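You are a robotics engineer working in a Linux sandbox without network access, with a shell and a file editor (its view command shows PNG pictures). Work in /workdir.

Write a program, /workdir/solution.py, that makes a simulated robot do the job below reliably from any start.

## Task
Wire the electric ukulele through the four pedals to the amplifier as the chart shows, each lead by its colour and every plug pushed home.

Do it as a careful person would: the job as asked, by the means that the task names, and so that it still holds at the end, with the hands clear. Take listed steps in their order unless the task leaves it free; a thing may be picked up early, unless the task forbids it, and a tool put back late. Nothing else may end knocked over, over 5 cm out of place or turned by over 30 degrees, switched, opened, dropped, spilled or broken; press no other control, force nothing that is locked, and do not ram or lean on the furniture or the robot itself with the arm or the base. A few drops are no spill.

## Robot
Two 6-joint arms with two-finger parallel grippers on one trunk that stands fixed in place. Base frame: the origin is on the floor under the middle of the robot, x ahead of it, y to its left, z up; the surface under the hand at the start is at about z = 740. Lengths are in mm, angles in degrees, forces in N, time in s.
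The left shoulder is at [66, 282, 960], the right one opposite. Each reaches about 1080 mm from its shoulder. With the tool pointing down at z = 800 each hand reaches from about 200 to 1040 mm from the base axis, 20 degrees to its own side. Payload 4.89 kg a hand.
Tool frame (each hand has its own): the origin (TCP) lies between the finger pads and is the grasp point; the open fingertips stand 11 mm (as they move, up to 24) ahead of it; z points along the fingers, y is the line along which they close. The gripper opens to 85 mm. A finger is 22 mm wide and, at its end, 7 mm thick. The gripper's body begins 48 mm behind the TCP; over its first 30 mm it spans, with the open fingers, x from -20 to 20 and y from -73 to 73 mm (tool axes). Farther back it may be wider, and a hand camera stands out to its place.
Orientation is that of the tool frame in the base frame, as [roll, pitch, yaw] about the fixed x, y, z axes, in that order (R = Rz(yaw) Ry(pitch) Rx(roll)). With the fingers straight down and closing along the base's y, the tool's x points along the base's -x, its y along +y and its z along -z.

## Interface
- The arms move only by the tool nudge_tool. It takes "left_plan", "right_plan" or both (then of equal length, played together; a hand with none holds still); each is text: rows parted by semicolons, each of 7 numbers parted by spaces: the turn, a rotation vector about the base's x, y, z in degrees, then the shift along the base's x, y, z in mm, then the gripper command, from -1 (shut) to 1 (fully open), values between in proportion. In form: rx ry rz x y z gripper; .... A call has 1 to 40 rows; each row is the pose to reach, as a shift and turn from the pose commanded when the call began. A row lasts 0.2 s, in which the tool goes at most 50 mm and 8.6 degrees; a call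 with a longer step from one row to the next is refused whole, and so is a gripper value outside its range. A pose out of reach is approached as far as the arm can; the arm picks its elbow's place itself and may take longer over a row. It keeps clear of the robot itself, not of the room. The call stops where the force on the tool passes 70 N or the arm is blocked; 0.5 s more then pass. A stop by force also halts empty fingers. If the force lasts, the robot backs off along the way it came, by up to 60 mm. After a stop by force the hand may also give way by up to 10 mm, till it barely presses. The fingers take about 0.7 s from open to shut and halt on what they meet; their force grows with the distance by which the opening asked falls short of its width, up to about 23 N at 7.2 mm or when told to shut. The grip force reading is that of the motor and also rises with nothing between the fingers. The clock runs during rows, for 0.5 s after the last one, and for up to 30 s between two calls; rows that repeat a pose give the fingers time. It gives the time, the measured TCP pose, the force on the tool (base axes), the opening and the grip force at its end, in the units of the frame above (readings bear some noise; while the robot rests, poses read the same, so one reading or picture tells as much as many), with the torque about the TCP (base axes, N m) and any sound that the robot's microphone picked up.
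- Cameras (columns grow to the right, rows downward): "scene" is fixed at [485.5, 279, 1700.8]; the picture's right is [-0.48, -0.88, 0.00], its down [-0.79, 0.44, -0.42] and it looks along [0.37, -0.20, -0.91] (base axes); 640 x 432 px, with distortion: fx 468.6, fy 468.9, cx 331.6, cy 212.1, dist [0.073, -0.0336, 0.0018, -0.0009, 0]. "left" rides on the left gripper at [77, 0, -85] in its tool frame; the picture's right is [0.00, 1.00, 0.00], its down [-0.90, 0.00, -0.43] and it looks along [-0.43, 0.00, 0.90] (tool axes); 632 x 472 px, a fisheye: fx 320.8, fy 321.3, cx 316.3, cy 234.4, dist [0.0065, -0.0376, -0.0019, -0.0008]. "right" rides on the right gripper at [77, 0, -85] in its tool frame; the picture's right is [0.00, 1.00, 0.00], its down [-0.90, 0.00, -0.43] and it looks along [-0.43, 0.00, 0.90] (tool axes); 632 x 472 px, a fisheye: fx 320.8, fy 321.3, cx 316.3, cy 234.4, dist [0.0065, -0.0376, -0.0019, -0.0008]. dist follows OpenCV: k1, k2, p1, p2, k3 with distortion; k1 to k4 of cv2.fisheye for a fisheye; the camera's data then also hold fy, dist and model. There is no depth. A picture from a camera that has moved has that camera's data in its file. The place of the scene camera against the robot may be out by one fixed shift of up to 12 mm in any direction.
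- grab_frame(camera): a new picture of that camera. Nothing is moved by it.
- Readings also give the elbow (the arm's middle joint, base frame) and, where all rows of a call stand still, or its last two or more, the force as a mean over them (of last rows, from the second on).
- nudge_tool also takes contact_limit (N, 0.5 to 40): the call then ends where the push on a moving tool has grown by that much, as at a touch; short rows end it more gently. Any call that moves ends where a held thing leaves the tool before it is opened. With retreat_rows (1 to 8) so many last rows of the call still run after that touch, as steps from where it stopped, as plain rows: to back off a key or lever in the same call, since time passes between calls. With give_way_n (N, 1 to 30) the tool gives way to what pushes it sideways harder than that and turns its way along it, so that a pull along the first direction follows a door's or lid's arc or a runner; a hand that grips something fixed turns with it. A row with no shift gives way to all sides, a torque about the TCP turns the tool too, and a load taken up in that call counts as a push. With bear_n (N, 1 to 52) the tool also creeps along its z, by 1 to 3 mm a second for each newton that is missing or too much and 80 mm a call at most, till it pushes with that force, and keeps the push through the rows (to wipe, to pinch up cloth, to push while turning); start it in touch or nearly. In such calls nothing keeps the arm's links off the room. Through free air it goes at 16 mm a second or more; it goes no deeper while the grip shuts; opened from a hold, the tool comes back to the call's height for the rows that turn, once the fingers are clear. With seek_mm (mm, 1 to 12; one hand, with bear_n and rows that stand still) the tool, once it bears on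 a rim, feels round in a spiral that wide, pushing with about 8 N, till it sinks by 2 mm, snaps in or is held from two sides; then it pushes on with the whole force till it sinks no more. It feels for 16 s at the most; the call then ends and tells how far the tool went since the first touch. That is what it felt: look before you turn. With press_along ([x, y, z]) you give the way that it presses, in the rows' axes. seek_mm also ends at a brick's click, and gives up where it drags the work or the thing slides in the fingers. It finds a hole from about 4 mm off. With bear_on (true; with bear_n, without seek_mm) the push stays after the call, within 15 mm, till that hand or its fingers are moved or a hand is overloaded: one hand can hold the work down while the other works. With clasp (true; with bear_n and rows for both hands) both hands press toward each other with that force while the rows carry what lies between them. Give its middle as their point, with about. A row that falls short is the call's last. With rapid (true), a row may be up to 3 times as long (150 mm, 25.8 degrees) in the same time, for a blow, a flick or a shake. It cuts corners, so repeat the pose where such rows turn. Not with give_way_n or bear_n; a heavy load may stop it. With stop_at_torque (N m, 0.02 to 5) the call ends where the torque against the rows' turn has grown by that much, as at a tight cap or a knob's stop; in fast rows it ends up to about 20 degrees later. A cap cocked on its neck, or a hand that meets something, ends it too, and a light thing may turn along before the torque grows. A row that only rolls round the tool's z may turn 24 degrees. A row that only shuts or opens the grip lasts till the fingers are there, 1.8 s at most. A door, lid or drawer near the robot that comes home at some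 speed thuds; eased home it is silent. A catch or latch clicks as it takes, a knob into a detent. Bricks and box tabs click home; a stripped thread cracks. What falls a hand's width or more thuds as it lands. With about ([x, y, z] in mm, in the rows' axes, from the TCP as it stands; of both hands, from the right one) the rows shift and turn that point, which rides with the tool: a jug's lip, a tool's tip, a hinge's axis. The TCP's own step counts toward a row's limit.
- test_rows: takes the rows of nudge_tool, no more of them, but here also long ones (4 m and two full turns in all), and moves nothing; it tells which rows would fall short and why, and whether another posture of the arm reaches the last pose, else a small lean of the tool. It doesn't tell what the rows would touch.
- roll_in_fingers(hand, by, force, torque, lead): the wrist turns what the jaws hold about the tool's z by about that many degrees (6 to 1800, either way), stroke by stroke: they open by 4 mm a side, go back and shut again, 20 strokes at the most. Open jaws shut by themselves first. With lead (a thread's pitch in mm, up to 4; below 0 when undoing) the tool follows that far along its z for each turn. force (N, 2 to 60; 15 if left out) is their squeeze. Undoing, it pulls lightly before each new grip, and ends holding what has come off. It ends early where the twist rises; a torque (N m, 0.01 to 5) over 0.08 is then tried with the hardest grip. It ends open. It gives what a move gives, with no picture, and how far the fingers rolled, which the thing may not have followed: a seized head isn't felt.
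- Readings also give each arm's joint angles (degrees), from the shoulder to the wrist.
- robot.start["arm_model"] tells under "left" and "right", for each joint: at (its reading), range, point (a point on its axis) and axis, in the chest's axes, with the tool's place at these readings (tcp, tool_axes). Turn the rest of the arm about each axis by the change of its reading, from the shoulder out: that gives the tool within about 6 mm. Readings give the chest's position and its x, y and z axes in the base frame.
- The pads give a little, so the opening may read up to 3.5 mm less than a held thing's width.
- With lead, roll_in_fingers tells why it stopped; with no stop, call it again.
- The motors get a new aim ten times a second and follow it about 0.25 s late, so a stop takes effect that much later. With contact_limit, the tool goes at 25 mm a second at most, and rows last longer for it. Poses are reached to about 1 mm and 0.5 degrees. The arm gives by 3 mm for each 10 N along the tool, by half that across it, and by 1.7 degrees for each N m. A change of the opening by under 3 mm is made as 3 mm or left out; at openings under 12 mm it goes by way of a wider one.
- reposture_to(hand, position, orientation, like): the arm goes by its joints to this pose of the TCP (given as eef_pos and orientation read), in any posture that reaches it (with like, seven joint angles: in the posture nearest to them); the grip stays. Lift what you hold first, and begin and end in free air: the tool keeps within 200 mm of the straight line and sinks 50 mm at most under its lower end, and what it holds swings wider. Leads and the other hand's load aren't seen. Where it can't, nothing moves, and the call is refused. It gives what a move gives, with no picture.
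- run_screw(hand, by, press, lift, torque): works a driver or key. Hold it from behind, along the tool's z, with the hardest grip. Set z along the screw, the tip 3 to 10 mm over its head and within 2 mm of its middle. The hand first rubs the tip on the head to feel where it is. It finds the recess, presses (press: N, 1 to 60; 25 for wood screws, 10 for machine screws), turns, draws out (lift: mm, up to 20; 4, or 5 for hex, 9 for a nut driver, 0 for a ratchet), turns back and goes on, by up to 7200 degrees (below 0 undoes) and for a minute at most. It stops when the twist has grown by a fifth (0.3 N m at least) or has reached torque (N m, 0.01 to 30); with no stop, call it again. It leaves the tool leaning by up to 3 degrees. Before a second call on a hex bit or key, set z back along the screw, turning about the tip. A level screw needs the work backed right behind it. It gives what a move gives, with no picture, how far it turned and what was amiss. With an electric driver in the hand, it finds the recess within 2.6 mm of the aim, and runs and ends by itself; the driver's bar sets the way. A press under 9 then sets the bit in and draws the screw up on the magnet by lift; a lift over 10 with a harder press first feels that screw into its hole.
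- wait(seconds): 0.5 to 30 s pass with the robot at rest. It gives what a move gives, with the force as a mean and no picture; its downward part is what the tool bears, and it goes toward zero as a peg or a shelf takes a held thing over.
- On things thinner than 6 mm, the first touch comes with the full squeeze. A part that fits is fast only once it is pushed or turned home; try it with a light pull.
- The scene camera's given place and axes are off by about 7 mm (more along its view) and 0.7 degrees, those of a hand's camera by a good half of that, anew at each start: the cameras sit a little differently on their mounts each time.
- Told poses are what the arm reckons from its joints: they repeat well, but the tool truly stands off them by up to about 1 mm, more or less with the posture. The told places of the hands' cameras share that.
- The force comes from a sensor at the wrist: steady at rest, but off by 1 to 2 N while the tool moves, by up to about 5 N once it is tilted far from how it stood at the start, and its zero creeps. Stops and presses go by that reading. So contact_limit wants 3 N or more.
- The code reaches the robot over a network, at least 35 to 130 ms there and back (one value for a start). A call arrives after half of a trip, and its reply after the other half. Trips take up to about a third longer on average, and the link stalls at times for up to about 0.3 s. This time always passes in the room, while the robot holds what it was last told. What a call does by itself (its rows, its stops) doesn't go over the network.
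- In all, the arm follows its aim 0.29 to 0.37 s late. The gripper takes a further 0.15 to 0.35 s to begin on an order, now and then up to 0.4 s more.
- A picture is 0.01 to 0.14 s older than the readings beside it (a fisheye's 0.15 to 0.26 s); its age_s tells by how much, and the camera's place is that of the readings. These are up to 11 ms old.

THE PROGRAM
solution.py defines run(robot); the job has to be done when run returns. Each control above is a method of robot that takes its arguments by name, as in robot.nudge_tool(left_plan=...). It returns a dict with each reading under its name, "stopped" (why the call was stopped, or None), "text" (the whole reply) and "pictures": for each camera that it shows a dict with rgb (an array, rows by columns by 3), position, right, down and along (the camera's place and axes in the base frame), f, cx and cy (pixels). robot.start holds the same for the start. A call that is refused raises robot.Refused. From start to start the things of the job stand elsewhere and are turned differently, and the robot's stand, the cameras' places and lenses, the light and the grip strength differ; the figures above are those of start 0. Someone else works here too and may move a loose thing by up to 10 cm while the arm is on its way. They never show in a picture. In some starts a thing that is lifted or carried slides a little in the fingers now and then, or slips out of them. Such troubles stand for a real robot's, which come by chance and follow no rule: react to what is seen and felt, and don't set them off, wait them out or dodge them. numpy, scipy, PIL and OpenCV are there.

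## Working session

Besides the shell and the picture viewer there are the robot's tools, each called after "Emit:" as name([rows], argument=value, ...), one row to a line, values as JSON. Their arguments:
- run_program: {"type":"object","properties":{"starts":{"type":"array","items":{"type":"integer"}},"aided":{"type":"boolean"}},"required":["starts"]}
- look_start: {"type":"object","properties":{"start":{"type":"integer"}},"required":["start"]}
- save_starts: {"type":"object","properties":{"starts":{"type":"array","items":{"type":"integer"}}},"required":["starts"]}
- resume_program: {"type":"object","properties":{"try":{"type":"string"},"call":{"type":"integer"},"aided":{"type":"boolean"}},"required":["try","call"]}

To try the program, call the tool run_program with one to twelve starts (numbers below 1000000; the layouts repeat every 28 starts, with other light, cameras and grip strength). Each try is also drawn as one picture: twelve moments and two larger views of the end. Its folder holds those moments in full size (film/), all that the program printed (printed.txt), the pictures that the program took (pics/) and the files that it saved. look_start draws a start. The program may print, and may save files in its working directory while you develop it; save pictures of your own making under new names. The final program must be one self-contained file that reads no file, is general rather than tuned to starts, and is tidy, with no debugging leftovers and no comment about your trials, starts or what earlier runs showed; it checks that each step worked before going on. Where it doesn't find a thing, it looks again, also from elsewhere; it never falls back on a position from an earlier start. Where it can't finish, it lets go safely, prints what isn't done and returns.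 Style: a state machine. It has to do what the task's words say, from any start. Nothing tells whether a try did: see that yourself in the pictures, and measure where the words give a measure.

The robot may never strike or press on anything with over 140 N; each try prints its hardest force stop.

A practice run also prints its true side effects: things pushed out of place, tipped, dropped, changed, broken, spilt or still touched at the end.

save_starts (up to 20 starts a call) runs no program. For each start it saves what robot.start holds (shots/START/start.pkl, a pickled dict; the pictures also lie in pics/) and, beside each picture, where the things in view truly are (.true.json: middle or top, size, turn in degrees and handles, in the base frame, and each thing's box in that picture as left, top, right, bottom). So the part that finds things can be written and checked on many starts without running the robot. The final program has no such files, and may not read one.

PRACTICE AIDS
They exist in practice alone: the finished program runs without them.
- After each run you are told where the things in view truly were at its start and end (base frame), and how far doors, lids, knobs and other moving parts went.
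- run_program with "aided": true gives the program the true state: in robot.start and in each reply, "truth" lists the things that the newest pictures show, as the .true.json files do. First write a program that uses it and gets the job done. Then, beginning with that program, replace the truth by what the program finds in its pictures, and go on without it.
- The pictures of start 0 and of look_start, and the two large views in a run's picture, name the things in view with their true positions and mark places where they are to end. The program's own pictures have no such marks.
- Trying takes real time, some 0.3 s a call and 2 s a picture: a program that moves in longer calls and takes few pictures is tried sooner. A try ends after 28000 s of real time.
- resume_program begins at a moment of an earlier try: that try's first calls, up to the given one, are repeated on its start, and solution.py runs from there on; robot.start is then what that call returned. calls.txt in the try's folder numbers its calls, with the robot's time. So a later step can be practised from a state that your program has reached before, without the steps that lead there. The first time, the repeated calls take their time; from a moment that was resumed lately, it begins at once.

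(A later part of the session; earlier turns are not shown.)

```bash
cd /workdir; ls; ls dev src; wc -l src/*.py; md5sum solution.py dev/solution_v_final1.py
```

```text
__pycache__
dev
pics
runs
shots
solution.py
src
start0
dev:
base.py
cam.py
ed.py
fake.py
fake_dbg.py
gain.py
good_019.py
hooks.py
hov.py
hov2.py
inject2.py
inject3.py
kin.py
lyeval.py
lymiss.py
mk.sh
mont.py
py
solution_v_final1.py
stub.py
surveys.py
sv.py
t48.py
t84.py
t84b.py
views.py

src:
10_core.py
20_rig.py
30_sight.py
40_plugs.py
50_plan.py
60_job.py
  239 src/10_core.py
  149 src/20_rig.py
  237 src/30_sight.py
  217 src/40_plugs.py
  148 src/50_plan.py
  656 src/60_job.py
 1646 total
7f2eece84a4687cba039c1c24e613def  solution.py
976e0226efbbf14a6ce909f1a11bf313  dev/solution_v_final1.py
```

```bash
cd /workdir; cat src/10_core.py src/50_plan.py
```

```text
"""Wire an electric ukulele through four pedals to an amplifier as a chart shows.

The plugs lie flat and go into sockets that face up.  So one hand lifts a lead by one plug, and the
other takes the plug that then hangs pin down.  The hands change roles, so that both plugs are held
upright, and each hand pushes its plug in until it snaps home.

Lengths are in mm, angles in degrees and forces in N; places are in the base frame unless noted.
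"""
import copy
import itertools
from contextlib import suppress
from dataclasses import dataclass, field

import cv2
import numpy as np
from scipy.ndimage import maximum_filter
from scipy.optimize import least_squares
from scipy.spatial.transform import Rotation

X, Y, Z = np.eye(3)
HANDS = ("left", "right")
SIDE = {"left": 1, "right": -1}
OTHER = {"left": "right", "right": "left"}
DOWN = np.diag([-1.0, 1.0, -1.0])

TABLE_Z = 740.0
FULL_OPENING = 85.0
FINGERTIP, FINGER_HALF_WIDTH = 23.5, 11.0


class Setback(Exception):
    """A step did not work out; the state machine decides what to try next."""


# ---------------------------------------------------------------------------------------- geometry

def unit(v):
    v = np.asarray(v, float)
    return v / (np.linalg.norm(v, axis=-1, keepdims=True) + 1e-12)


def norm(v):
    return np.linalg.norm(v, axis=-1)


def dot(a, b):
    return np.sum(a * b, axis=-1)


def sin(angle):
    return np.sin(np.radians(angle))


def cos(angle):
    return np.cos(np.radians(angle))


def angle_of(y, x):
    return np.degrees(np.arctan2(y, x))


def heading(angle):
    return np.array([cos(angle), sin(angle), 0.0])


def turn(axis, angle):
    return Rotation.from_rotvec(unit(axis) * angle, degrees=True).as_matrix()


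def turn_between(a, b):
    """Size of the turn from frame a to frame b."""
    return np.degrees(np.arccos(np.clip((np.sum(a * b, axis=(-1, -2)) - 1) / 2, -1, 1)))


def normal_part(v, axis):
    return unit(v - axis * dot(v, axis)[..., None])


def frame_along(axis, side):
    """The frame with x along an axis and y toward a side."""
    side = normal_part(side, axis)
    return np.stack([axis, side, np.cross(axis, side)], -1)


@dataclass
class Pose:
    """A place and a frame; either may be a whole stack of them."""
    p: np.ndarray
    R: np.ndarray

    def __getitem__(self, i):
        return Pose(self.p[i], self.R[i])

    def shifted(self, by):
        return Pose(self.p + by, self.R)

    def backed(self, distance):
        return self.shifted(-distance * self.R[..., 2])

    def out(self, local):
        return self.p + self.R @ local

    def into(self, point):
        return (point - self.p) @ self.R

    @staticmethod
    def stack(poses):
        return Pose(np.array([a.p for a in poses]), np.array([a.R for a in poses]))

    @staticmethod
    def joined(stacks):
        return Pose(np.concatenate([a.p for a in stacks]), np.concatenate([a.R for a in stacks]))


def straight(starts, goals, step=8.0):
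    """Equally many poses along the straight way from each start to its goal, without the start."""
    sizes = [max(norm(b.p - a.p) / step, turn_between(a.R, b.R) / 2.5) for a, b in zip(starts, goals)]
    count = int(max(sizes)) + 1
    s = np.arange(1, count + 1)[:, None] / count
    spins = [Rotation.from_matrix(b.R @ a.R.T).as_rotvec() for a, b in zip(starts, goals)]
    return [Pose(a.p + s * (b.p - a.p), Rotation.from_rotvec(s * spin).as_matrix() @ a.R)
            for a, b, spin in zip(starts, goals, spins)]


def leaning(azimuth, lean):
    """The frame of a tool that points down and leans its wrist and camera toward an azimuth."""
    return turn(Z, azimuth - 180) @ turn(Y, -lean) @ DOWN


@dataclass
class Box:
    pose: Pose
    half: np.ndarray

    @staticmethod
    def standing(middle, yaw, size, foot):
        return Box(Pose(np.array([middle[0], middle[1], foot + size[2] / 2]), turn(Z, yaw)), np.array(size) / 2)

    def distance(self, points):
        d = np.abs(self.pose.into(points)) - self.half
        return norm(np.maximum(d, 0)) + np.minimum(d.max(axis=-1), 0)


# -------------------------------------------------------------------------------------------- arms

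def gripper_balls(opening):
    """Balls (x, y, z, radius) that cover the gripper, in the tool frame; the finger pads come first."""
    half = opening / 2
    tip = FINGERTIP - 12.5 * (opening / FULL_OPENING) ** 3
    pads = [(x, s * (half + 3.5), tip - z, 3.6) for s in (-1, 1) for x in (-7.5, 0, 7.5) for z in (3.6, 11, 19, 27)]
    rest = [(0, 0, -68, 24), (0, 0, -105, 42), (0, 0, -140, 42), (0, 0, -185, 45),
            (83, 0, -98, 22), (55, 0, -110, 12), (-42, 0, -88, 22)]
    for s in (-1, 1):
        rest += [(0, s * (half + 7), tip - 36, 12), (0, s * (half + 10), tip - 52, 17),
                 (0, s * (0.5 * half + 34), -48, 19), (0, s * (48 + 0.2 * half), -66, 19), (0, s * 25, -72, 24)]
    return np.array(pads + rest, float)


PAD_BALLS = 24


class Arm:
    """Closed-form kinematics of one arm with its elbow up; the left arm mirrors the right one."""

    def __init__(self, start, hand):
        model = start["arm_model"][hand]
        self.used = [i for i, axis in enumerate(model["axis"]) if np.any(axis)]
        point, axis = (np.array(model[k], float)[self.used] for k in ("point", "axis"))
        self.limits = np.array(model["range"], float)[self.used]
        self.base = np.array(start["chest position"]) + point[0]
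        self.mirror = np.array([1.0, -SIDE[hand], 1.0])
        self.upper = norm(np.cross(point[2] - point[1], axis[1]))
        self.fore = norm(np.cross(point[3] - point[2], axis[1]))
        self.offset = abs((point[5] - point[0]) @ axis[1])
        self.wrist = abs((point[5] - point[4]) @ axis[4])
        self.length = abs((model["tcp"] - point[4]) @ axis[5])

    @staticmethod
    def _plane(q0):
        zero = np.zeros_like(q0)
        return np.stack([cos(q0), sin(q0), zero], -1), np.stack([-sin(q0), cos(q0), zero], -1)

    def joints(self, pose):
        """Joint angles for a pose, and the angle left to the nearest limit or singular posture."""
        x, z = pose.R[..., 0] * self.mirror, pose.R[..., 2] * self.mirror
        centre = (pose.p - self.base) * self.mirror - self.length * z
        radius = np.maximum(norm(centre[..., :2]), self.offset)
        q0 = angle_of(centre[..., 1], centre[..., 0]) - np.degrees(np.arcsin(self.offset / radius))
        ahead, across = self._plane(q0)
        link = unit(np.cross(across, z))
        end = centre + self.wrist * link
        u, v = dot(end, ahead), end[..., 2]
        bend = (u * u + v * v - self.upper ** 2 - self.fore ** 2) / (2 * self.upper * self.fore)
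        q2 = np.degrees(np.arccos(np.clip(bend, -1, 1)))
        q1 = angle_of(u, v) - angle_of(self.fore * sin(q2), self.upper + self.fore * cos(q2))
        q3 = (q1 + q2 + angle_of(-link[..., 2], -dot(link, ahead)) + 77) % 360 - 77
        q4 = np.degrees(np.arccos(np.clip(dot(z, across), -1, 1)))
        q5 = angle_of(dot(np.cross(link, x), z), dot(link, x))
        q = np.stack([q0, q1, q2, q3, q4, q5], -1)
        spare = np.minimum(q - self.limits[:, 0], self.limits[:, 1] - q).min(axis=-1)
        return q, np.minimum.reduce([spare - 2, q2 - 14, q4 - 18, 162 - q4])

    def _chain(self, q):
        q0, q1, q2, q3, q4, q5 = (q[..., i] for i in range(6))
        ahead, across = self._plane(q0)

        def lean(angle):
            return ahead * sin(angle)[..., None] + Z * cos(angle)[..., None]

        elbow = self.upper * lean(q1)
        end = elbow + self.fore * lean(q1 + q2)
        link = -lean(90 - (q3 - q1 - q2))
        z = across * cos(q4)[..., None] + np.cross(link, across) * sin(q4)[..., None]
        x = link * cos(q5)[..., None] + np.cross(z, link) * sin(q5)[..., None]
        return elbow, end, across, link, x, z

    def pose(self, q):
        _, end, across, link, x, z = self._chain(q)
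        p = end + self.offset * across - self.wrist * link + self.length * z
        x, z = x * self.mirror, z * self.mirror
        return Pose(self.base + p * self.mirror, np.stack([x, np.cross(z, x), z], -1))

    def swing(self, a, b):
        """Poses from a to b, without a, with every joint turning evenly."""
        start, end = self.joints(a)[0], self.joints(b)[0]
        count = int(np.abs(end - start).dot([14, 14, 9, 5, 4, 3]) / 9) + 1
        return self.pose(start + np.arange(1, count + 1)[:, None] / count * (end - start))

    def balls(self, pose, opening):
        """Centres and radii of balls that cover gripper, wrist and forearm."""
        elbow, end, across, link, _, z = self._chain(self.joints(pose)[0])
        corner = end + self.offset * across
        centre = corner - self.wrist * link
        links = [centre - 15 * z, (centre + corner) / 2, corner + 15 * link, (corner + end) / 2, end - 10 * across]
        links += [end + s * (elbow - end) for s in (0.2, 0.4, 0.6, 0.8, 1.0)]
        gripper = gripper_balls(opening)
        held = pose.p[..., None, :] + gripper[:, :3] @ np.swapaxes(pose.R, -1, -2)
        centres = np.concatenate([held, self.base + np.stack(links, -2) * self.mirror], -2)
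        return centres, np.r_[gripper[:, 3], np.full(len(links), 52.0)]
# ---------------------------------------------------------------------------------------- planning

OUT_OF_REACH = -1000.0
CLEAR_Z = 1000.0  # a tool this high is clear of the wired cables
ESCAPES = ((-60, 0, 40), (70, 0, 0), (0, 70, 20), (0, -70, 20))
HOME = {hand: Pose(np.array([600.0, SIDE[hand] * 400, 1080]), DOWN) for hand in HANDS}
WITHDRAWN = {hand: HOME[hand].shifted(-200 * X) for hand in HANDS}


def facing(target, R, distance):
    """The tool pose with frame R whose camera has the target a little above its picture's middle."""
    return Pose(target - R @ (np.array([77, 0, -85]) + distance * unit([-0.25, 0, 0.97])), R)


class Planner:
    """Knows what is in the way, and moves the arms round it."""

    def __init__(self, rig):
        self.rig = rig
        self.solid = {"table": Box.standing((1000, 0), 0, (820, 2000, 40), TABLE_Z - 40)}
        self.cables = {}
        self.collisions = 0

    def hidden(self, eye, points):
        """Which of the points an eye cannot see for the chart, a pedal or the amplifier."""
        sight = points[:, None] + np.linspace(0.02, 0.8, 40)[:, None] * (eye - points)[:, None]
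        return np.any([self.solid[name].distance(sight).min(axis=-1) < 6
                       for name in PEDALS + (AMPLIFIER, "chart")], axis=0)

    def clearance(self, hand, poses, opening=None, pads=True, cables=True, beside=None):
        """For each of a stack of poses, the gap to the nearest thing, or OUT_OF_REACH."""
        rig, other = self.rig, OTHER[hand]
        centres, radii = rig.arms[hand].balls(poses, rig.opening(hand) if opening is None else opening)
        if not pads:
            centres, radii = centres[:, PAD_BALLS:], radii[PAD_BALLS:]
        boxes = list(self.solid.values()) + (list(self.cables.values()) if cables else [])
        gaps = [(box.distance(centres) - radii).min(axis=-1) for box in boxes]
        others, other_radii = rig.arms[other].balls(beside or rig.aim[other], rig.opening(other))
        between = norm(centres[:, :, None] - others[..., None, :, :]) - radii[:, None] - other_radii
        gaps.append(between.min(axis=(1, 2)) - 10)
        least_spare = min(0, rig.arms[hand].joints(rig.aim[hand])[1] - 1)
        return np.where(rig.arms[hand].joints(poses)[1] > least_spare, np.min(gaps, axis=0), OUT_OF_REACH)

    def gap(self, hand, path, opening=None, **options):
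        """The least clearance along a path, which the joints must be able to follow without a jump."""
        joints = self.rig.arms[hand].joints(path)[0]
        smooth = np.abs(np.diff(joints, axis=0)).max(initial=0) < 25
        return self.clearance(hand, path, opening, **options).min() if smooth else OUT_OF_REACH

    def room_above(self, hand, pose, opening, beside):
        """The clearance on the last of the way straight down to a pose: from firm things, and from the cables too."""
        way = straight([pose.shifted(130 * Z)], [pose], 12)[0]
        return [self.gap(hand, way, opening, pads=False, cables=cables, beside=beside) for cables in (False, True)]

    def within_reach(self, hand, path):
        """The first part of a path, as far as the arm can follow it with ease."""
        easy = self.rig.arms[hand].joints(path)[1] > 3
        return path[:max(1, np.argmin(np.r_[easy, False]))]

    def route(self, hand, goal):
        """A free way for an empty hand: the direct one if there is, else one over higher or nearer poses."""
        arm, start = self.rig.arms[hand], self.rig.aim[hand]
        ends = self.clearance(hand, Pose.stack([start, goal]))
        if ends[1] < 0:
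            return None
        away = np.array([-60, SIDE[hand] * 60, 60])
        exits, entries = ([pose.shifted(60 * Z), pose.backed(70), pose.shifted(away), pose.shifted(2 * away)]
                          for pose in (start, goal))
        options = [[]] + [[via] for via in exits + entries + [HOME[hand]]]
        options += [[a, b] for a, b in zip(exits, entries)] + [[a, HOME[hand], b] for a in exits for b in entries]
        for vias in options:
            stops = [start] + vias + [goal]
            if (arm.joints(Pose.stack(stops[1:]))[1] > 0).all():
                path = Pose.joined([arm.swing(a, b) for a, b in zip(stops, stops[1:])])
                needed = np.minimum(ends[0] + 0.2 * norm(path.p - start.p), ends[1] + 0.2 * norm(path.p - goal.p)) - 3
                if (self.clearance(hand, path) > np.minimum(needed, 20)).all():
                    return path
        return None

    def go(self, paths, pace=40.0):
        stopped = self.rig.follow(paths, pace)
        if stopped:
            self.collisions += "force" in stopped or "blocked" in stopped
            raise Setback(stopped)

    def feel(self, hand, path):
        """Follows a path gently and tells whether it got through; a hand that is held back returns along it."""
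        stopped = self.rig.follow({hand: path}, guard=15)
        if stopped:
            now = self.rig.aim[hand]
            dbg('CAUGHT', hand, path.p[0].round(), now.p.round(), self.rig.force(hand))
            back = path[np.argmin(norm(path.p - now.p) + turn_between(path.R, now.R))::-1]
            self.go({hand: back[:max(1, len(back.p) - 2)]}, pace=12)
        return not stopped

    def is_low(self, hand):
        return self.rig.aim[hand].p[2] < CLEAR_Z - 50

    def way_up(self, hand, pose):
        return self.within_reach(hand, straight([pose], [pose.shifted(max(CLEAR_Z - pose.p[2], 0) * Z)])[0])

    def back_off(self, hand):
        """Draws an open hand back and up from among the cables; where one catches on it, it slips out sideways."""
        start = self.rig.aim[hand]
        behind = self.within_reach(hand, straight([start], [start.backed(80)])[0])
        if self.feel(hand, Pose.joined([behind, self.way_up(hand, behind[-1])])):
            return
        for escape in ESCAPES:
            aside = behind[len(behind.p) // 2].shifted(escape)
            path = Pose.joined(straight([self.rig.aim[hand]], [aside]) + [self.way_up(hand, aside)])
            if self.gap(hand, path, pads=False, cables=False) > 0 and self.feel(hand, path):
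                return
        raise Setback(f"the {hand} hand is caught on a cable")

    def travel(self, hand, goal):
        if norm(goal.p - self.rig.aim[hand].p) + turn_between(goal.R, self.rig.aim[hand].R) < 4:
            return
        path = self.route(hand, goal)
        if path is None:
            raise Setback(f"the {hand} hand has no free way")
        self.go({hand: path})

    def visit(self, hand, poses):
        """Takes a hand to one after another of those poses that it can get to, and yields at each."""
        for pose in poses:
            if self.route(hand, pose) is not None:
                self.travel(hand, pose)
                yield pose

    def in_step(self, stages):
        """Straight paths for both hands through stages, each a pose for every hand, and their least clearance."""
        stages = [self.rig.aim] + stages
        legs = [straight([a[hand] for hand in HANDS], [b[hand] for hand in HANDS]) for a, b in zip(stages, stages[1:])]
        paths = {hand: Pose.joined([leg[i] for leg in legs]) for i, hand in enumerate(HANDS)}
        return paths, min(self.gap(hand, paths[hand], beside=paths[OTHER[hand]], cables=False, pads=False)
                          for hand in HANDS)

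    def carry(self, choices, pace=25.0):
        """Moves both hands in step by the first roomy enough of several series of stages."""
        plans = []
        for stages in choices:
            plans.append(self.in_step(stages))
            if plans[-1][1] > 12:
                break
        paths, gap = max(plans, key=lambda plan: plan[1])
        if gap < 0:
            raise Setback("the hands have no free way together")
        self.go(paths, pace)
```

```bash
cd /workdir; cat src/60_job.py | head -500
```

```text
# ----------------------------------------------------------------------------------------- the job

GRASP = Plug(np.array([4.0, 0.0, 16.5]), np.array([cos(50), 0.0, sin(50)]))  # a well-held plug, tool frame
HANG_Z, HANG_DROP, HANG_OFFSET = 970.0, 335.0, 55.0
TAKE_AZIMUTH = 140.0
PUSH_AZIMUTHS = (155.0, 210.0, 110.0)  # each new try at a socket bends the cables round it another way
NARROW, WIDE = 28.0, 44.0
HOVER = 130.0  # how high over its socket a plug arrives
PINCH_SPOTS = ((0, 0), (0, -4), (0, 4), (32, 0), (32, -8), (32, 8))  # along and beside a lying plug
SURVEY_STANCES = ((180, 0), (250, 0), (215, 25), (180, 35), (125, 35), (110, 0))  # azimuth and lean
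SURVEY_SHIFTS = np.array([(0, 0, 0), (-35, 45, 25), (25, -45, -15)], float)
TRIES_IN_A_ROW, SETBACKS_ALLOWED, COLLISIONS_ALLOWED = 3, 30, 2


@dataclass
class Socket:
    device: str
    point: np.ndarray
    filled: bool = False
    home: bool = False  # whether its plug was heard to snap in
    refusals: int = 0  # how often it would not
    proud: float = 0.0  # by how much its plug was last seen to stand out
    reseated: bool = False

    def plug(self, depth=PIN_LENGTH):
        """A plug whose pin is that deep in this socket, or above it where the depth is below zero."""
        return Plug(self.point + (BARREL_HALF + PIN_LENGTH - depth) * Z, -Z)


@dataclass
class Lead:
    """A lead and its two sockets, by the hand that serves each."""
    colour: str
    sockets: dict
    lies_at: float  # its y on the table, infinite where that is not known
    put_off: int = 0
    bad_pinches: list = field(default_factory=list)

    @property
    def wired(self):
        return all(socket.filled for socket in self.sockets.values())

    @property
    def stuck(self):
        """Whether it is plugged into a loose device alone, which a pull on the plug would lift."""
        return [socket.device in LOOSE for socket in self.sockets.values() if socket.filled] == [True]

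    def screens(self, other):
        """How much this lead, once wired, would arch between the robot and the place where another lies."""
        right, left = sorted(socket.point[1] for socket in self.sockets.values())
        return ramp(min(other.lies_at - right, left - other.lies_at), -50, 20)


@dataclass
class Pinch:
    """A way to pick up a lying plug: where the fingertips go, and the width that they will hold."""
    merit: float
    hand: str
    pose: Pose
    plug: Plug
    spot: np.ndarray
    width: float


class Job:
    """The state machine: each state is a method that does one step and returns the next state.

    survey -> choose -> decide -> (find -> pick_up | take | dangle | insert | unplug) -> decide ...
    and, once every lead is wired, choose -> inspect (-> reseat -> inspect) -> finish.
    A step that fails raises a Setback.
    """

    def __init__(self, robot):
        self.rig = Rig(robot)
        self.plan = Planner(self.rig)
        self.leads, self.lead, self.pinch = [], None, None
        self.station = None  # where a free plug hangs to be taken
        self.held = dict.fromkeys(HANDS)  # each hand's plug, in its tool frame
        self.ready = dict.fromkeys(HANDS, False)  # whether it is held fit to be pushed in
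        self.setbacks, self.failed, self.streak = 0, None, 0

    def run(self):
        state = self.survey
        while state:
            try:
                state = state()
            except Exception as setback:  # a Setback, a refused call, or a fit with nothing to work on
                print(f"{state.__name__}: {setback}")
                state = self.recover(state)

    def recover(self, state):
        """Has a failed step tried again; after repeated failures the lead is put down for later."""
        self.setbacks += 1
        self.streak = self.streak + 1 if state == self.failed else 1
        self.failed = state
        if state == self.survey:
            return self.survey if self.setbacks < len(SURVEY_SHIFTS) else self.finish
        if self.setbacks > SETBACKS_ALLOWED or self.plan.collisions > COLLISIONS_ALLOWED or state == self.inspect:
            return self.finish
        if state == self.pick_up:
            self.lead.bad_pinches.append(self.pinch.spot)
        return self.decide if self.streak < TRIES_IN_A_ROW else self.put_off

    # -- looking

    def views_from(self, hand, poses):
        return (self.rig.look(hand) for _ in self.plan.visit(hand, poses))

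    @staticmethod
    def search(views, find):
        """Takes one more picture after another until find succeeds on those so far."""
        seen, failure = [], Setback("there is no place to look from")
        for view in views:
            seen.append(view)
            try:
                return find(seen)
            except Setback as setback:
                failure = setback
        raise failure

    def make_room(self, hand):
        """Takes the other hand home, or farther out where a hand has reached across."""
        other = OTHER[hand]
        across = max(SIDE[other] * self.rig.aim[hand].p[1] - 80, 0)
        self.plan.travel(other, HOME[other].shifted(SIDE[other] * across * Y))

    def survey(self):
        """Finds the devices' sockets and reads from the chart which lead joins which."""
        rig, plan, shift = self.rig, self.plan, SURVEY_SHIFTS[self.setbacks]
        overviews, chart_views = [], []
        for hand in HANDS:
            self.make_room(hand)
            plan.travel(hand, Pose(shift + [760, SIDE[hand] * 130, 1020], DOWN))
            view = rig.look(hand)
            rig.gain[hand] = view.table_gain([860, SIDE[hand] * 90])
            view.rebalance(rig.gain[hand])
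            overviews.append(view)
            chart_views += self.views_from(hand, [Pose(shift + [720, SIDE[hand] * 100, 1020], leaning(180, 55))])
        inputs, outputs = self.measure_pedals(overviews, shift)
        for view in chart_views:
            view.remount(rig.mount[view.hand])
        rows, plan.solid["chart"] = read_chart(chart_views)
        middle = np.mean(list(inputs.values()) + list(outputs.values()), axis=0)
        outputs[UKULELE] = self.locate(UKULELE, "left", middle + 330 * Y)
        inputs[AMPLIFIER] = self.locate(AMPLIFIER, "right", middle - 330 * Y)
        self.station = np.array([min(middle[0] + 115, 860), 0, HANG_Z])
        for source, colour, sink in rows:
            ends = [Socket(source, outputs[source]), Socket(sink, inputs[sink])]
            ends.sort(key=lambda end: -end.point[1])
            seen = [plug.centre[1] for view in overviews for plug in self.lying(view, colour)]
            self.leads.append(Lead(colour, dict(zip(HANDS, ends)), np.mean(seen) if seen else np.inf))
        return self.choose

    def measure_pedals(self, overviews, shift):
        """The pedals' IN and OUT sockets; seen from many sides, they also tell how the cameras are mounted."""
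        points = {(colour, i): point for colour in PEDALS for i, point in enumerate(find_pedal(overviews, colour))}
        middle = np.mean(list(points.values()), axis=0) + shift / 2
        views = list(overviews)
        for hand in HANDS[::-1]:
            side = SIDE[hand]
            self.make_room(hand)
            views += self.views_from(hand, [facing(middle + side * 60 * Y, leaning(side * azimuth, lean), 230)
                                            for azimuth, lean in SURVEY_STANCES])
        sightings = []
        for view, (key, point) in itertools.product(views, points.items()):
            if norm(view.eye.p - point) < 380 and unit(view.eye.p - point)[2] > 0.55:
                marks = [mark for mark, _ in socket_marks(view, point, 10) if face_tint(view, mark, key[0]) > 0.3]
                sightings += [(view, key, view.project(mark)) for mark in marks[:1]]
        points = adjust_cameras(self.rig, sightings, points)
        inputs, outputs = {}, {}
        for colour in PEDALS:
            left, right = points[colour, 0], points[colour, 1]
            inputs[colour], outputs[colour] = read_labels(colour, points, sightings)
            yaw = angle_of(right[0] - left[0], left[1] - right[1])
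            self.plan.solid[colour] = Box.standing((left + right) / 2 - 29 * heading(yaw), yaw, PEDAL_SIZE, TABLE_Z)
        return inputs, outputs

    def locate(self, device, hand, near):
        """The socket of the ukulele or the amplifier, which stand loose; notes the room that they take."""
        outward = SIDE[hand] * Y
        poses = [facing(near + shift, leaning(azimuth, 0), 300) for shift, azimuth in (
            (0, 180), (70 * X, 160), (120 * outward, 200), (-70 * X, 180), (-100 * outward, 180))]
        point, self.plan.solid[device] = self.search(self.views_from(hand, poses),
                                                     lambda views: LOOSE[device](views[-1], near))
        return point

    # -- deciding

    def choose(self):
        """Takes on the lead that will be least in the way of the others; one that has been put off waits."""
        waiting = [lead for lead in self.leads if not lead.wired and not lead.stuck]
        if not waiting:
            return self.inspect
        self.lead = min(waiting, key=lambda lead: (
            lead.put_off, sum(lead.screens(other) for other in waiting if other is not lead)))
        self.failed = None
        return self.decide

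    def decide(self):
        """Picks the step that follows from what is held and what is plugged in."""
        for hand in HANDS:
            self.ready[hand] &= self.holds(hand, 2 * BARREL_RADIUS)
            if self.held[hand] and self.rig.opening(hand) < 2:
                dbg('LOST', hand)
                self.let_go(hand, NARROW)
        holders = [hand for hand in HANDS if self.held[hand]]
        seated = [hand for hand in HANDS if self.lead.sockets[hand].filled]
        if self.lead.wired or self.lead.stuck and not self.ready[OTHER[seated[0]]]:
            self.put_down()
            return self.choose
        if seated:
            return self.insert if self.ready[OTHER[seated[0]]] else self.unplug
        if len(holders) == 2:
            for hand in filter(self.plan.is_low, HANDS):
                self.lift(hand, self.plan.way_up(hand, self.rig.aim[hand]))
            return self.insert if all(self.ready.values()) else self.dangle
        return self.take if holders else self.find

    def put_off(self):
        """Lays a troublesome lead down, to begin it anew later."""
        self.lead.put_off += 1
        self.put_down()
        return self.choose

    # -- holding

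    def holds(self, hand, width):
        return abs(self.rig.opening(hand) - width) < 2.5

    def close_on(self, hand, plug, width=2 * BARREL_RADIUS):
        """Shuts the fingers on a plug, which they bring into their middle."""
        held = plug.into(self.rig.measured(hand))
        self.rig.grip(hand, 0)
        dbg('closed', hand, self.rig.opening(hand), held.centre.round(1), held.axis.round(3))
        if not self.holds(hand, width):
            self.let_go(hand, NARROW)
            raise Setback(f"the {hand} hand has missed the {self.lead.colour} plug")
        self.held[hand] = Plug(held.centre * [1, 0, 1], unit(held.axis * [1, 0, 1]))

    def let_go(self, hand, opening):
        self.held[hand], self.ready[hand] = None, False
        self.rig.grip(hand, opening)
        self.plan.back_off(hand)

    def lift(self, hand, path):
        """Lifts a held plug along a path; lets go of it again where a cable turns out to be caught in the fingers."""
        if not self.plan.feel(hand, path):
            self.let_go(hand, WIDE)
            raise Setback(f"the {hand} hand could not lift the {self.lead.colour} plug")

    def put_down(self):
        """Lets go of whatever is held, the last plug just above the table behind the pedals."""
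        holders = sorted((hand for hand in HANDS if self.held[hand]), key=lambda hand: self.rig.aim[hand].p[2])
        for hand in holders:
            if hand == holders[-1]:
                y = np.clip(np.mean([socket.point[1] for socket in self.lead.sockets.values()]), -200, 200)
                self.make_room(hand)
                next(self.plan.visit(hand, [Pose(np.array([self.station[0] + 40, y + aside, z]), DOWN)
                                            for z in (800, 860) for aside in (0, -70, 70, -140, 140)]), None)
            self.let_go(hand, WIDE)

    def upright(self, hand, centre, azimuth=None):
        """The pose in which a hand holds its plug pin down at a point."""
        held = self.held[hand] if self.ready[hand] else GRASP
        return holding(held, Plug(centre, -Z), SIDE[hand] * TAKE_AZIMUTH if azimuth is None else azimuth)

    def aloft(self, hand):
        """The pose from which the other plug of the held lead hangs at the station."""
        R = turn(Z, -SIDE[hand] * 35) @ turn(X, SIDE[hand] * 150) @ leaning(180, 90)
        held = self.held[hand]
        return Pose(self.station + HANG_DROP * Z - R @ (held.centre - HANG_OFFSET * held.axis), R)

    def midway(self, hand, spread):
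        """A pose halfway between upright and aloft, where the hands pass each other."""
        way = straight([self.upright(hand, self.station)], [self.aloft(hand)])[0]
        return Pose(self.station + [-30, SIDE[hand] * spread, 190], way.R[len(way.R) // 2])

    # -- picking a lead up

    def lying(self, view, colour, around=None, reach=330):
        """The plugs of a colour that a picture shows on the table, behind the pedals unless told where."""
        if around is None:
            around = np.array([self.station[0] + 20, view.eye.p[1]])
        view.rebalance(view.table_gain([self.station[0] + 30, np.clip(around[1], -150, 150)]))
        return find_lying(view, colour, around, reach, self.plan.hidden)

    def pinches(self, view, plug, hands):
        """The ways in which the hands can pinch a lying plug from above, by its barrel or by its pin."""
        others = [other for lead in self.leads if not lead.wired
                  for other in self.lying(view, lead.colour, plug.centre, 60) if norm(other.centre - plug.centre) > 8]
        foot = np.r_[plug.centre[:2], max(plug.centre[2] - BARREL_RADIUS, TABLE_Z) + 2]
        for along, aside in PINCH_SPOTS:
            spot = foot + along * normal_part(plug.axis, Z) + aside * np.cross(Z, plug.axis)
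            drawback = along / 5 + abs(aside) / 3 + 40 * clutter(view, plug, along, aside, NARROW)
            drawback += 30 * ramp(room_among(others, spot, plug.axis, NARROW), 3, -2)
            drawback += 20 * sum(norm(spot - place) < 15 for place in self.lead.bad_pinches)
            for hand, lean in itertools.product(hands, (0, -12, 12, 24, 36)):
                R = leaning(angle_of(plug.axis[1], plug.axis[0]), lean)
                pose = Pose(spot - FINGERTIP * R[:, 2] + FINGER_HALF_WIDTH * sin(abs(lean)) * Z, R)
                firm, soft = self.plan.room_above(hand, pose, NARROW, HOME[OTHER[hand]])
                if firm > 4:
                    merit = min(firm, 15) + min(soft, 10) / 2 + SIDE[hand] * spot[1] / 50 - abs(lean) / 4 - drawback
                    yield Pinch(merit, hand, pose, plug, spot, 2 * (PIN_RADIUS if along else BARREL_RADIUS))

    def best(self, pinches):
        if not pinches:
            raise Setback(f"no {self.lead.colour} plug is seen where a hand can take it")
        dbg('pinch', *[(b.hand, round(b.merit, 1), b.plug.centre.round(1), b.width, (b.pose.p - b.plug.centre).round(1)) for b in [max(pinches, key=lambda pinch: pinch.merit)]][0])
        return max(pinches, key=lambda pinch: pinch.merit)

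    def overviews(self):
        """Pictures of the table behind the pedals, by the nearer hand first and then from ever other places."""
        hands = HANDS if self.lead.lies_at > 0 else HANDS[::-1]
        for x, y, azimuth, lean in ((20, 130, 180, 15), (90, 60, 120, 0), (-10, 280, 200, 0)):
            for hand in hands:
                self.make_room(hand)
                self.rig.grip(hand, FULL_OPENING)
                middle = np.array([self.station[0] + x, SIDE[hand] * y, TABLE_Z])
                yield from self.views_from(hand, [facing(middle, leaning(SIDE[hand] * azimuth, lean), 330)])
            hands = hands[::-1]

    def find(self):
        """Looks for the lead's plugs on the table and settles how to pick one up."""
        pinches = []
        for count, view in enumerate(self.overviews(), 1):
            for plug in self.lying(view, self.lead.colour):
                pinches += self.pinches(view, plug, HANDS)
            if pinches and (self.best(pinches).merit > 15 or count >= 2 + 2 * self.lead.put_off):
                break
        self.pinch = self.best(pinches)
        return self.pick_up

    def pick_up(self):
        """Looks at the chosen plug from near by, pinches it and lifts it off the table."""
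        rig, hand, place = self.rig, self.pinch.hand, self.pinch.plug.centre

        def best_in_sight(views):
            plugs = self.lying(views[-1], self.lead.colour, place, 70)
            return self.best([pinch for plug in plugs for pinch in self.pinches(views[-1], plug, [hand])])

        self.make_room(hand)
        rig.grip(hand, NARROW)
        poses = [self.pinch.pose.shifted(110 * Z)]
        poses += [facing(place, leaning(azimuth, lean), 240)
                  for azimuth, lean in ((180, -25), (115, 0), (245, 0), (180, 20))]
        self.pinch = pinch = self.search(self.views_from(hand, poses), best_in_sight)
        self.plan.travel(hand, pinch.pose.shifted(110 * Z))
        stopped = rig.line(hand, pinch.pose.shifted(20 * Z), guard=12) or rig.line(hand, pinch.pose, pace=5, guard=8)
        if stopped and norm(rig.aim[hand].p - pinch.pose.p) > 5:
            self.let_go(hand, NARROW)
            raise Setback(f"something is in the way of the {hand} hand's fingers")
        self.close_on(hand, pinch.plug, pinch.width)
        self.raise_lead(hand)
        return self.decide

    # -- getting both plugs upright into the hands

    def raise_lead(self, hand):
        """Lifts the held plug, first straight up, until the other one hangs at the station."""
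        start, goal = self.rig.aim[hand], self.aloft(hand)
        if norm(start.p - goal.p) < 10:
            return
        self.make_room(hand)
        up = self.plan.way_up(hand, start)
        for share in (1, 0.6, 0.3, 0):
            high = goal.shifted(share * (np.clip(start.p[1], -300, 300) - goal.p[1]) * Y)
            low = high.shifted(min(max(start.p[2], 1060) - high.p[2], 0) * Z)
            turning = self.rig.arms[hand].swing(up[-1], low)
            rest = Pose.joined(straight([low], [high]) + straight([high], [goal]))
            if self.plan.gap(hand, Pose.joined([turning, rest]), cables=False) > 0:
                self.lift(hand, Pose.joined([up, turning]))
                return self.plan.go({hand: rest}, pace=15)
        raise Setback(f"the {hand} hand cannot lift the lead")

    def view_at_rest(self, hand):
        """A picture taken once the hanging plug has stopped swinging."""
        view = self.rig.look(hand)
        for _ in range(12):
            self.rig.wait(2.8)
            before, view = view, self.rig.look(hand)
            if not stirred(before, view):
                break
        return view

    def approach_hanging(self, hand, plug):
        """Brings a hand up to a hanging plug, not from where its cable curves to; gives the side that it comes from."""
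        def drawback(azimuth):
            return 170 * max(0, plug.axis @ heading(azimuth) - 0.1) + abs(abs(azimuth) - TAKE_AZIMUTH) / 10

        plan = self.plan
        hanging = Box(Pose(plug.centre - 80 * plug.axis, frame_along(plug.axis, X)), np.array([125, 10, 10]))
        for azimuth in sorted(SIDE[hand] * np.arange(60, 221, 20), key=drawback):
            grasp = holding(GRASP, plug, azimuth)
            plan.cables["hanging"] = hanging
            path = plan.route(hand, grasp.backed(60))
            del plan.cables["hanging"]
            if path is not None and plan.gap(hand, straight([path[-1]], [grasp])[0], cables=False) > 0:
                plan.go({hand: path}, pace=25)
                dbg('azimuth', azimuth, len(path.p))
                return azimuth
        raise Setback(f"the {hand} hand cannot get to the hanging {self.lead.colour} plug")

    def spot_hanging(self, hand):
        """The hanging plug, and the pictures from several sides in which a hand has found it."""
        poses = [facing(self.station, leaning(SIDE[hand] * azimuth, lean), 230)
                 for azimuth, lean in ((90, 35), (140, 35), (115, 50), (165, 25))]
        self.plan.travel(hand, poses[0])
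        first = self.view_at_rest(hand)
        if self.rig.opening(OTHER[hand]) < 2:
            raise Setback(f"the {self.lead.colour} lead has slipped from the {OTHER[hand]} hand")
        return self.search(self.views_from(hand, poses[1:]), lambda later: (
            find_hanging([first] + later, self.lead.colour, self.station), [first] + later))

    def take(self):
        """Lets the free plug hang from one hand and takes it with the other, ready to be pushed in."""
        rig, colour = self.rig, self.lead.colour
        hand = "right" if self.held["left"] else "left"
        self.raise_lead(OTHER[hand])
        rig.grip(hand, WIDE)
        rough, views = self.spot_hanging(hand)
        azimuth = self.approach_hanging(hand, rough)
        views.append(rig.look(hand))
        plug = PlugFit(views, colour).refine(rough, COARSE + FINE)
        dbg('moved', (plug.tip - rough.tip).round(1), plug.centre.round(1), plug.axis.round(3))
        if norm(plug.centre - rough.centre) > 6:
            raise Setback(f"the {colour} plug does not hang still")
        rig.reach(hand, holding(GRASP, plug, azimuth), pace=12)
        self.close_on(hand, PlugFit(views + [rig.look(hand)], colour).refine(plug, FINE))
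        self.ready[hand] = True
        return self.decide

    def dangle(self):
        """Lets go of a plug that is not held well, so that it hangs from the other hand."""
        hand = "right" if self.ready["left"] else "left"
        holder = OTHER[hand]
        last = {hand: self.upright(hand, self.station + 25 * heading(SIDE[hand] * TAKE_AZIMUTH) + 30 * Z),
                holder: self.aloft(holder)}
        self.plan.carry([{h: self.midway(h, spread) for h in HANDS}, last] for spread in (95, 120))
        self.let_go(hand, WIDE)
        return self.decide

    # -- plugging in

    def approach_azimuth(self, hand, socket):
        """The side on which the wrist has most room while the hand pushes a plug into a socket."""
        scores, liked = {}, PUSH_AZIMUTHS[socket.refusals % len(PUSH_AZIMUTHS)]
        for azimuth in SIDE[hand] * np.arange(110, 211, 10):
            seated = self.upright(hand, socket.plug().centre, azimuth)
            firm, soft = self.plan.room_above(hand, seated, NARROW, WITHDRAWN[OTHER[hand]])
            spare = self.rig.arms[hand].joints(self.over(hand, socket, HOVER, azimuth))[1]
            scores[azimuth] = 3 * min(firm, 10) + min(soft, 8) + 5 * min(spare, 4) - abs(abs(azimuth) - liked) / 10
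        return max(scores, key=scores.get)

    def over(self, hand, socket, height, azimuth):
        """The pose in which the tip of the hand's plug is at a height above a socket."""
        return self.upright(hand, socket.plug(-height).centre, azimuth)

    def bring_pair(self, hand, socket, azimuth):
        """Brings one plug low over its socket, the other hand keeping the cable slack; gives a picture on the way."""
        other = OTHER[hand]
        aside = socket.point + SIDE[other] * 170 * Y + 40 * X
        aside[2] = max(end.point[2] for end in self.lead.sockets.values())
        stages = [{h: self.upright(h, self.station + [0, SIDE[h] * 85, 50]) for h in HANDS}]
        top = max(HANDS, key=lambda h: self.rig.aim[h].p[2])
        if self.rig.aim[top].p[2] > HANG_Z + 250:
            stages.insert(0, {**stages[0], top: self.midway(top, 100)})
        beside = [self.upright(other, aside + 175 * Z, SIDE[other] * turned) for turned in (140, 120, 160)]
        self.plan.carry(stages + [{hand: self.over(hand, socket, HOVER, azimuth), other: pose}] for pose in beside)
        view = self.rig.look(hand)
        self.plan.carry([[{hand: self.over(hand, socket, 20, azimuth), other: self.rig.aim[other].shifted(-40 * Z)}]])
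        return view

    def bring_last(self, hand, socket, azimuth):
        """Brings a lead's second plug low over its socket; gives a picture on the way."""
        self.plan.carry([[{**self.rig.aim, hand: self.over(hand, socket, 70, azimuth)}]])
        view = self.rig.look(hand)
        self.rig.line(hand, self.over(hand, socket, 20, azimuth))
        return view

    def relocate(self, hand, socket):
        """Finds a loose device's socket anew, with the hand that holds the plug for it."""
        def views():
            azimuth = self.approach_azimuth(hand, socket)
            for turned, shift in ((0, 0), (-30, 30 * Z), (30, -SIDE[hand] * 60 * Y), (0, [-50, 0, 20])):
                pose = self.over(hand, socket, 110, azimuth + turned).shifted(70 * heading(azimuth + turned) + shift)
                stages = [{**self.rig.aim, hand: pose}]
                if self.plan.in_step(stages)[1] >= 0:
                    self.plan.carry([stages])
                    yield self.rig.look(hand)

        find = LOOSE[socket.device]
        socket.point, self.plan.solid[socket.device] = self.search(views(), lambda seen: find(seen[-1], socket.point))
        dbg('relocated', socket.point.round(1))

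    def depth(self, hand, socket):
        return socket.point[2] - self.held[hand].out_of(self.rig.measured(hand)).tip[2]

    def enter(self, hand, socket, azimuth):
        """Feels for the hole with the pin and pushes; tells whether the plug has snapped home at once."""
        rig, snaps = self.rig, self.rig.snaps
```

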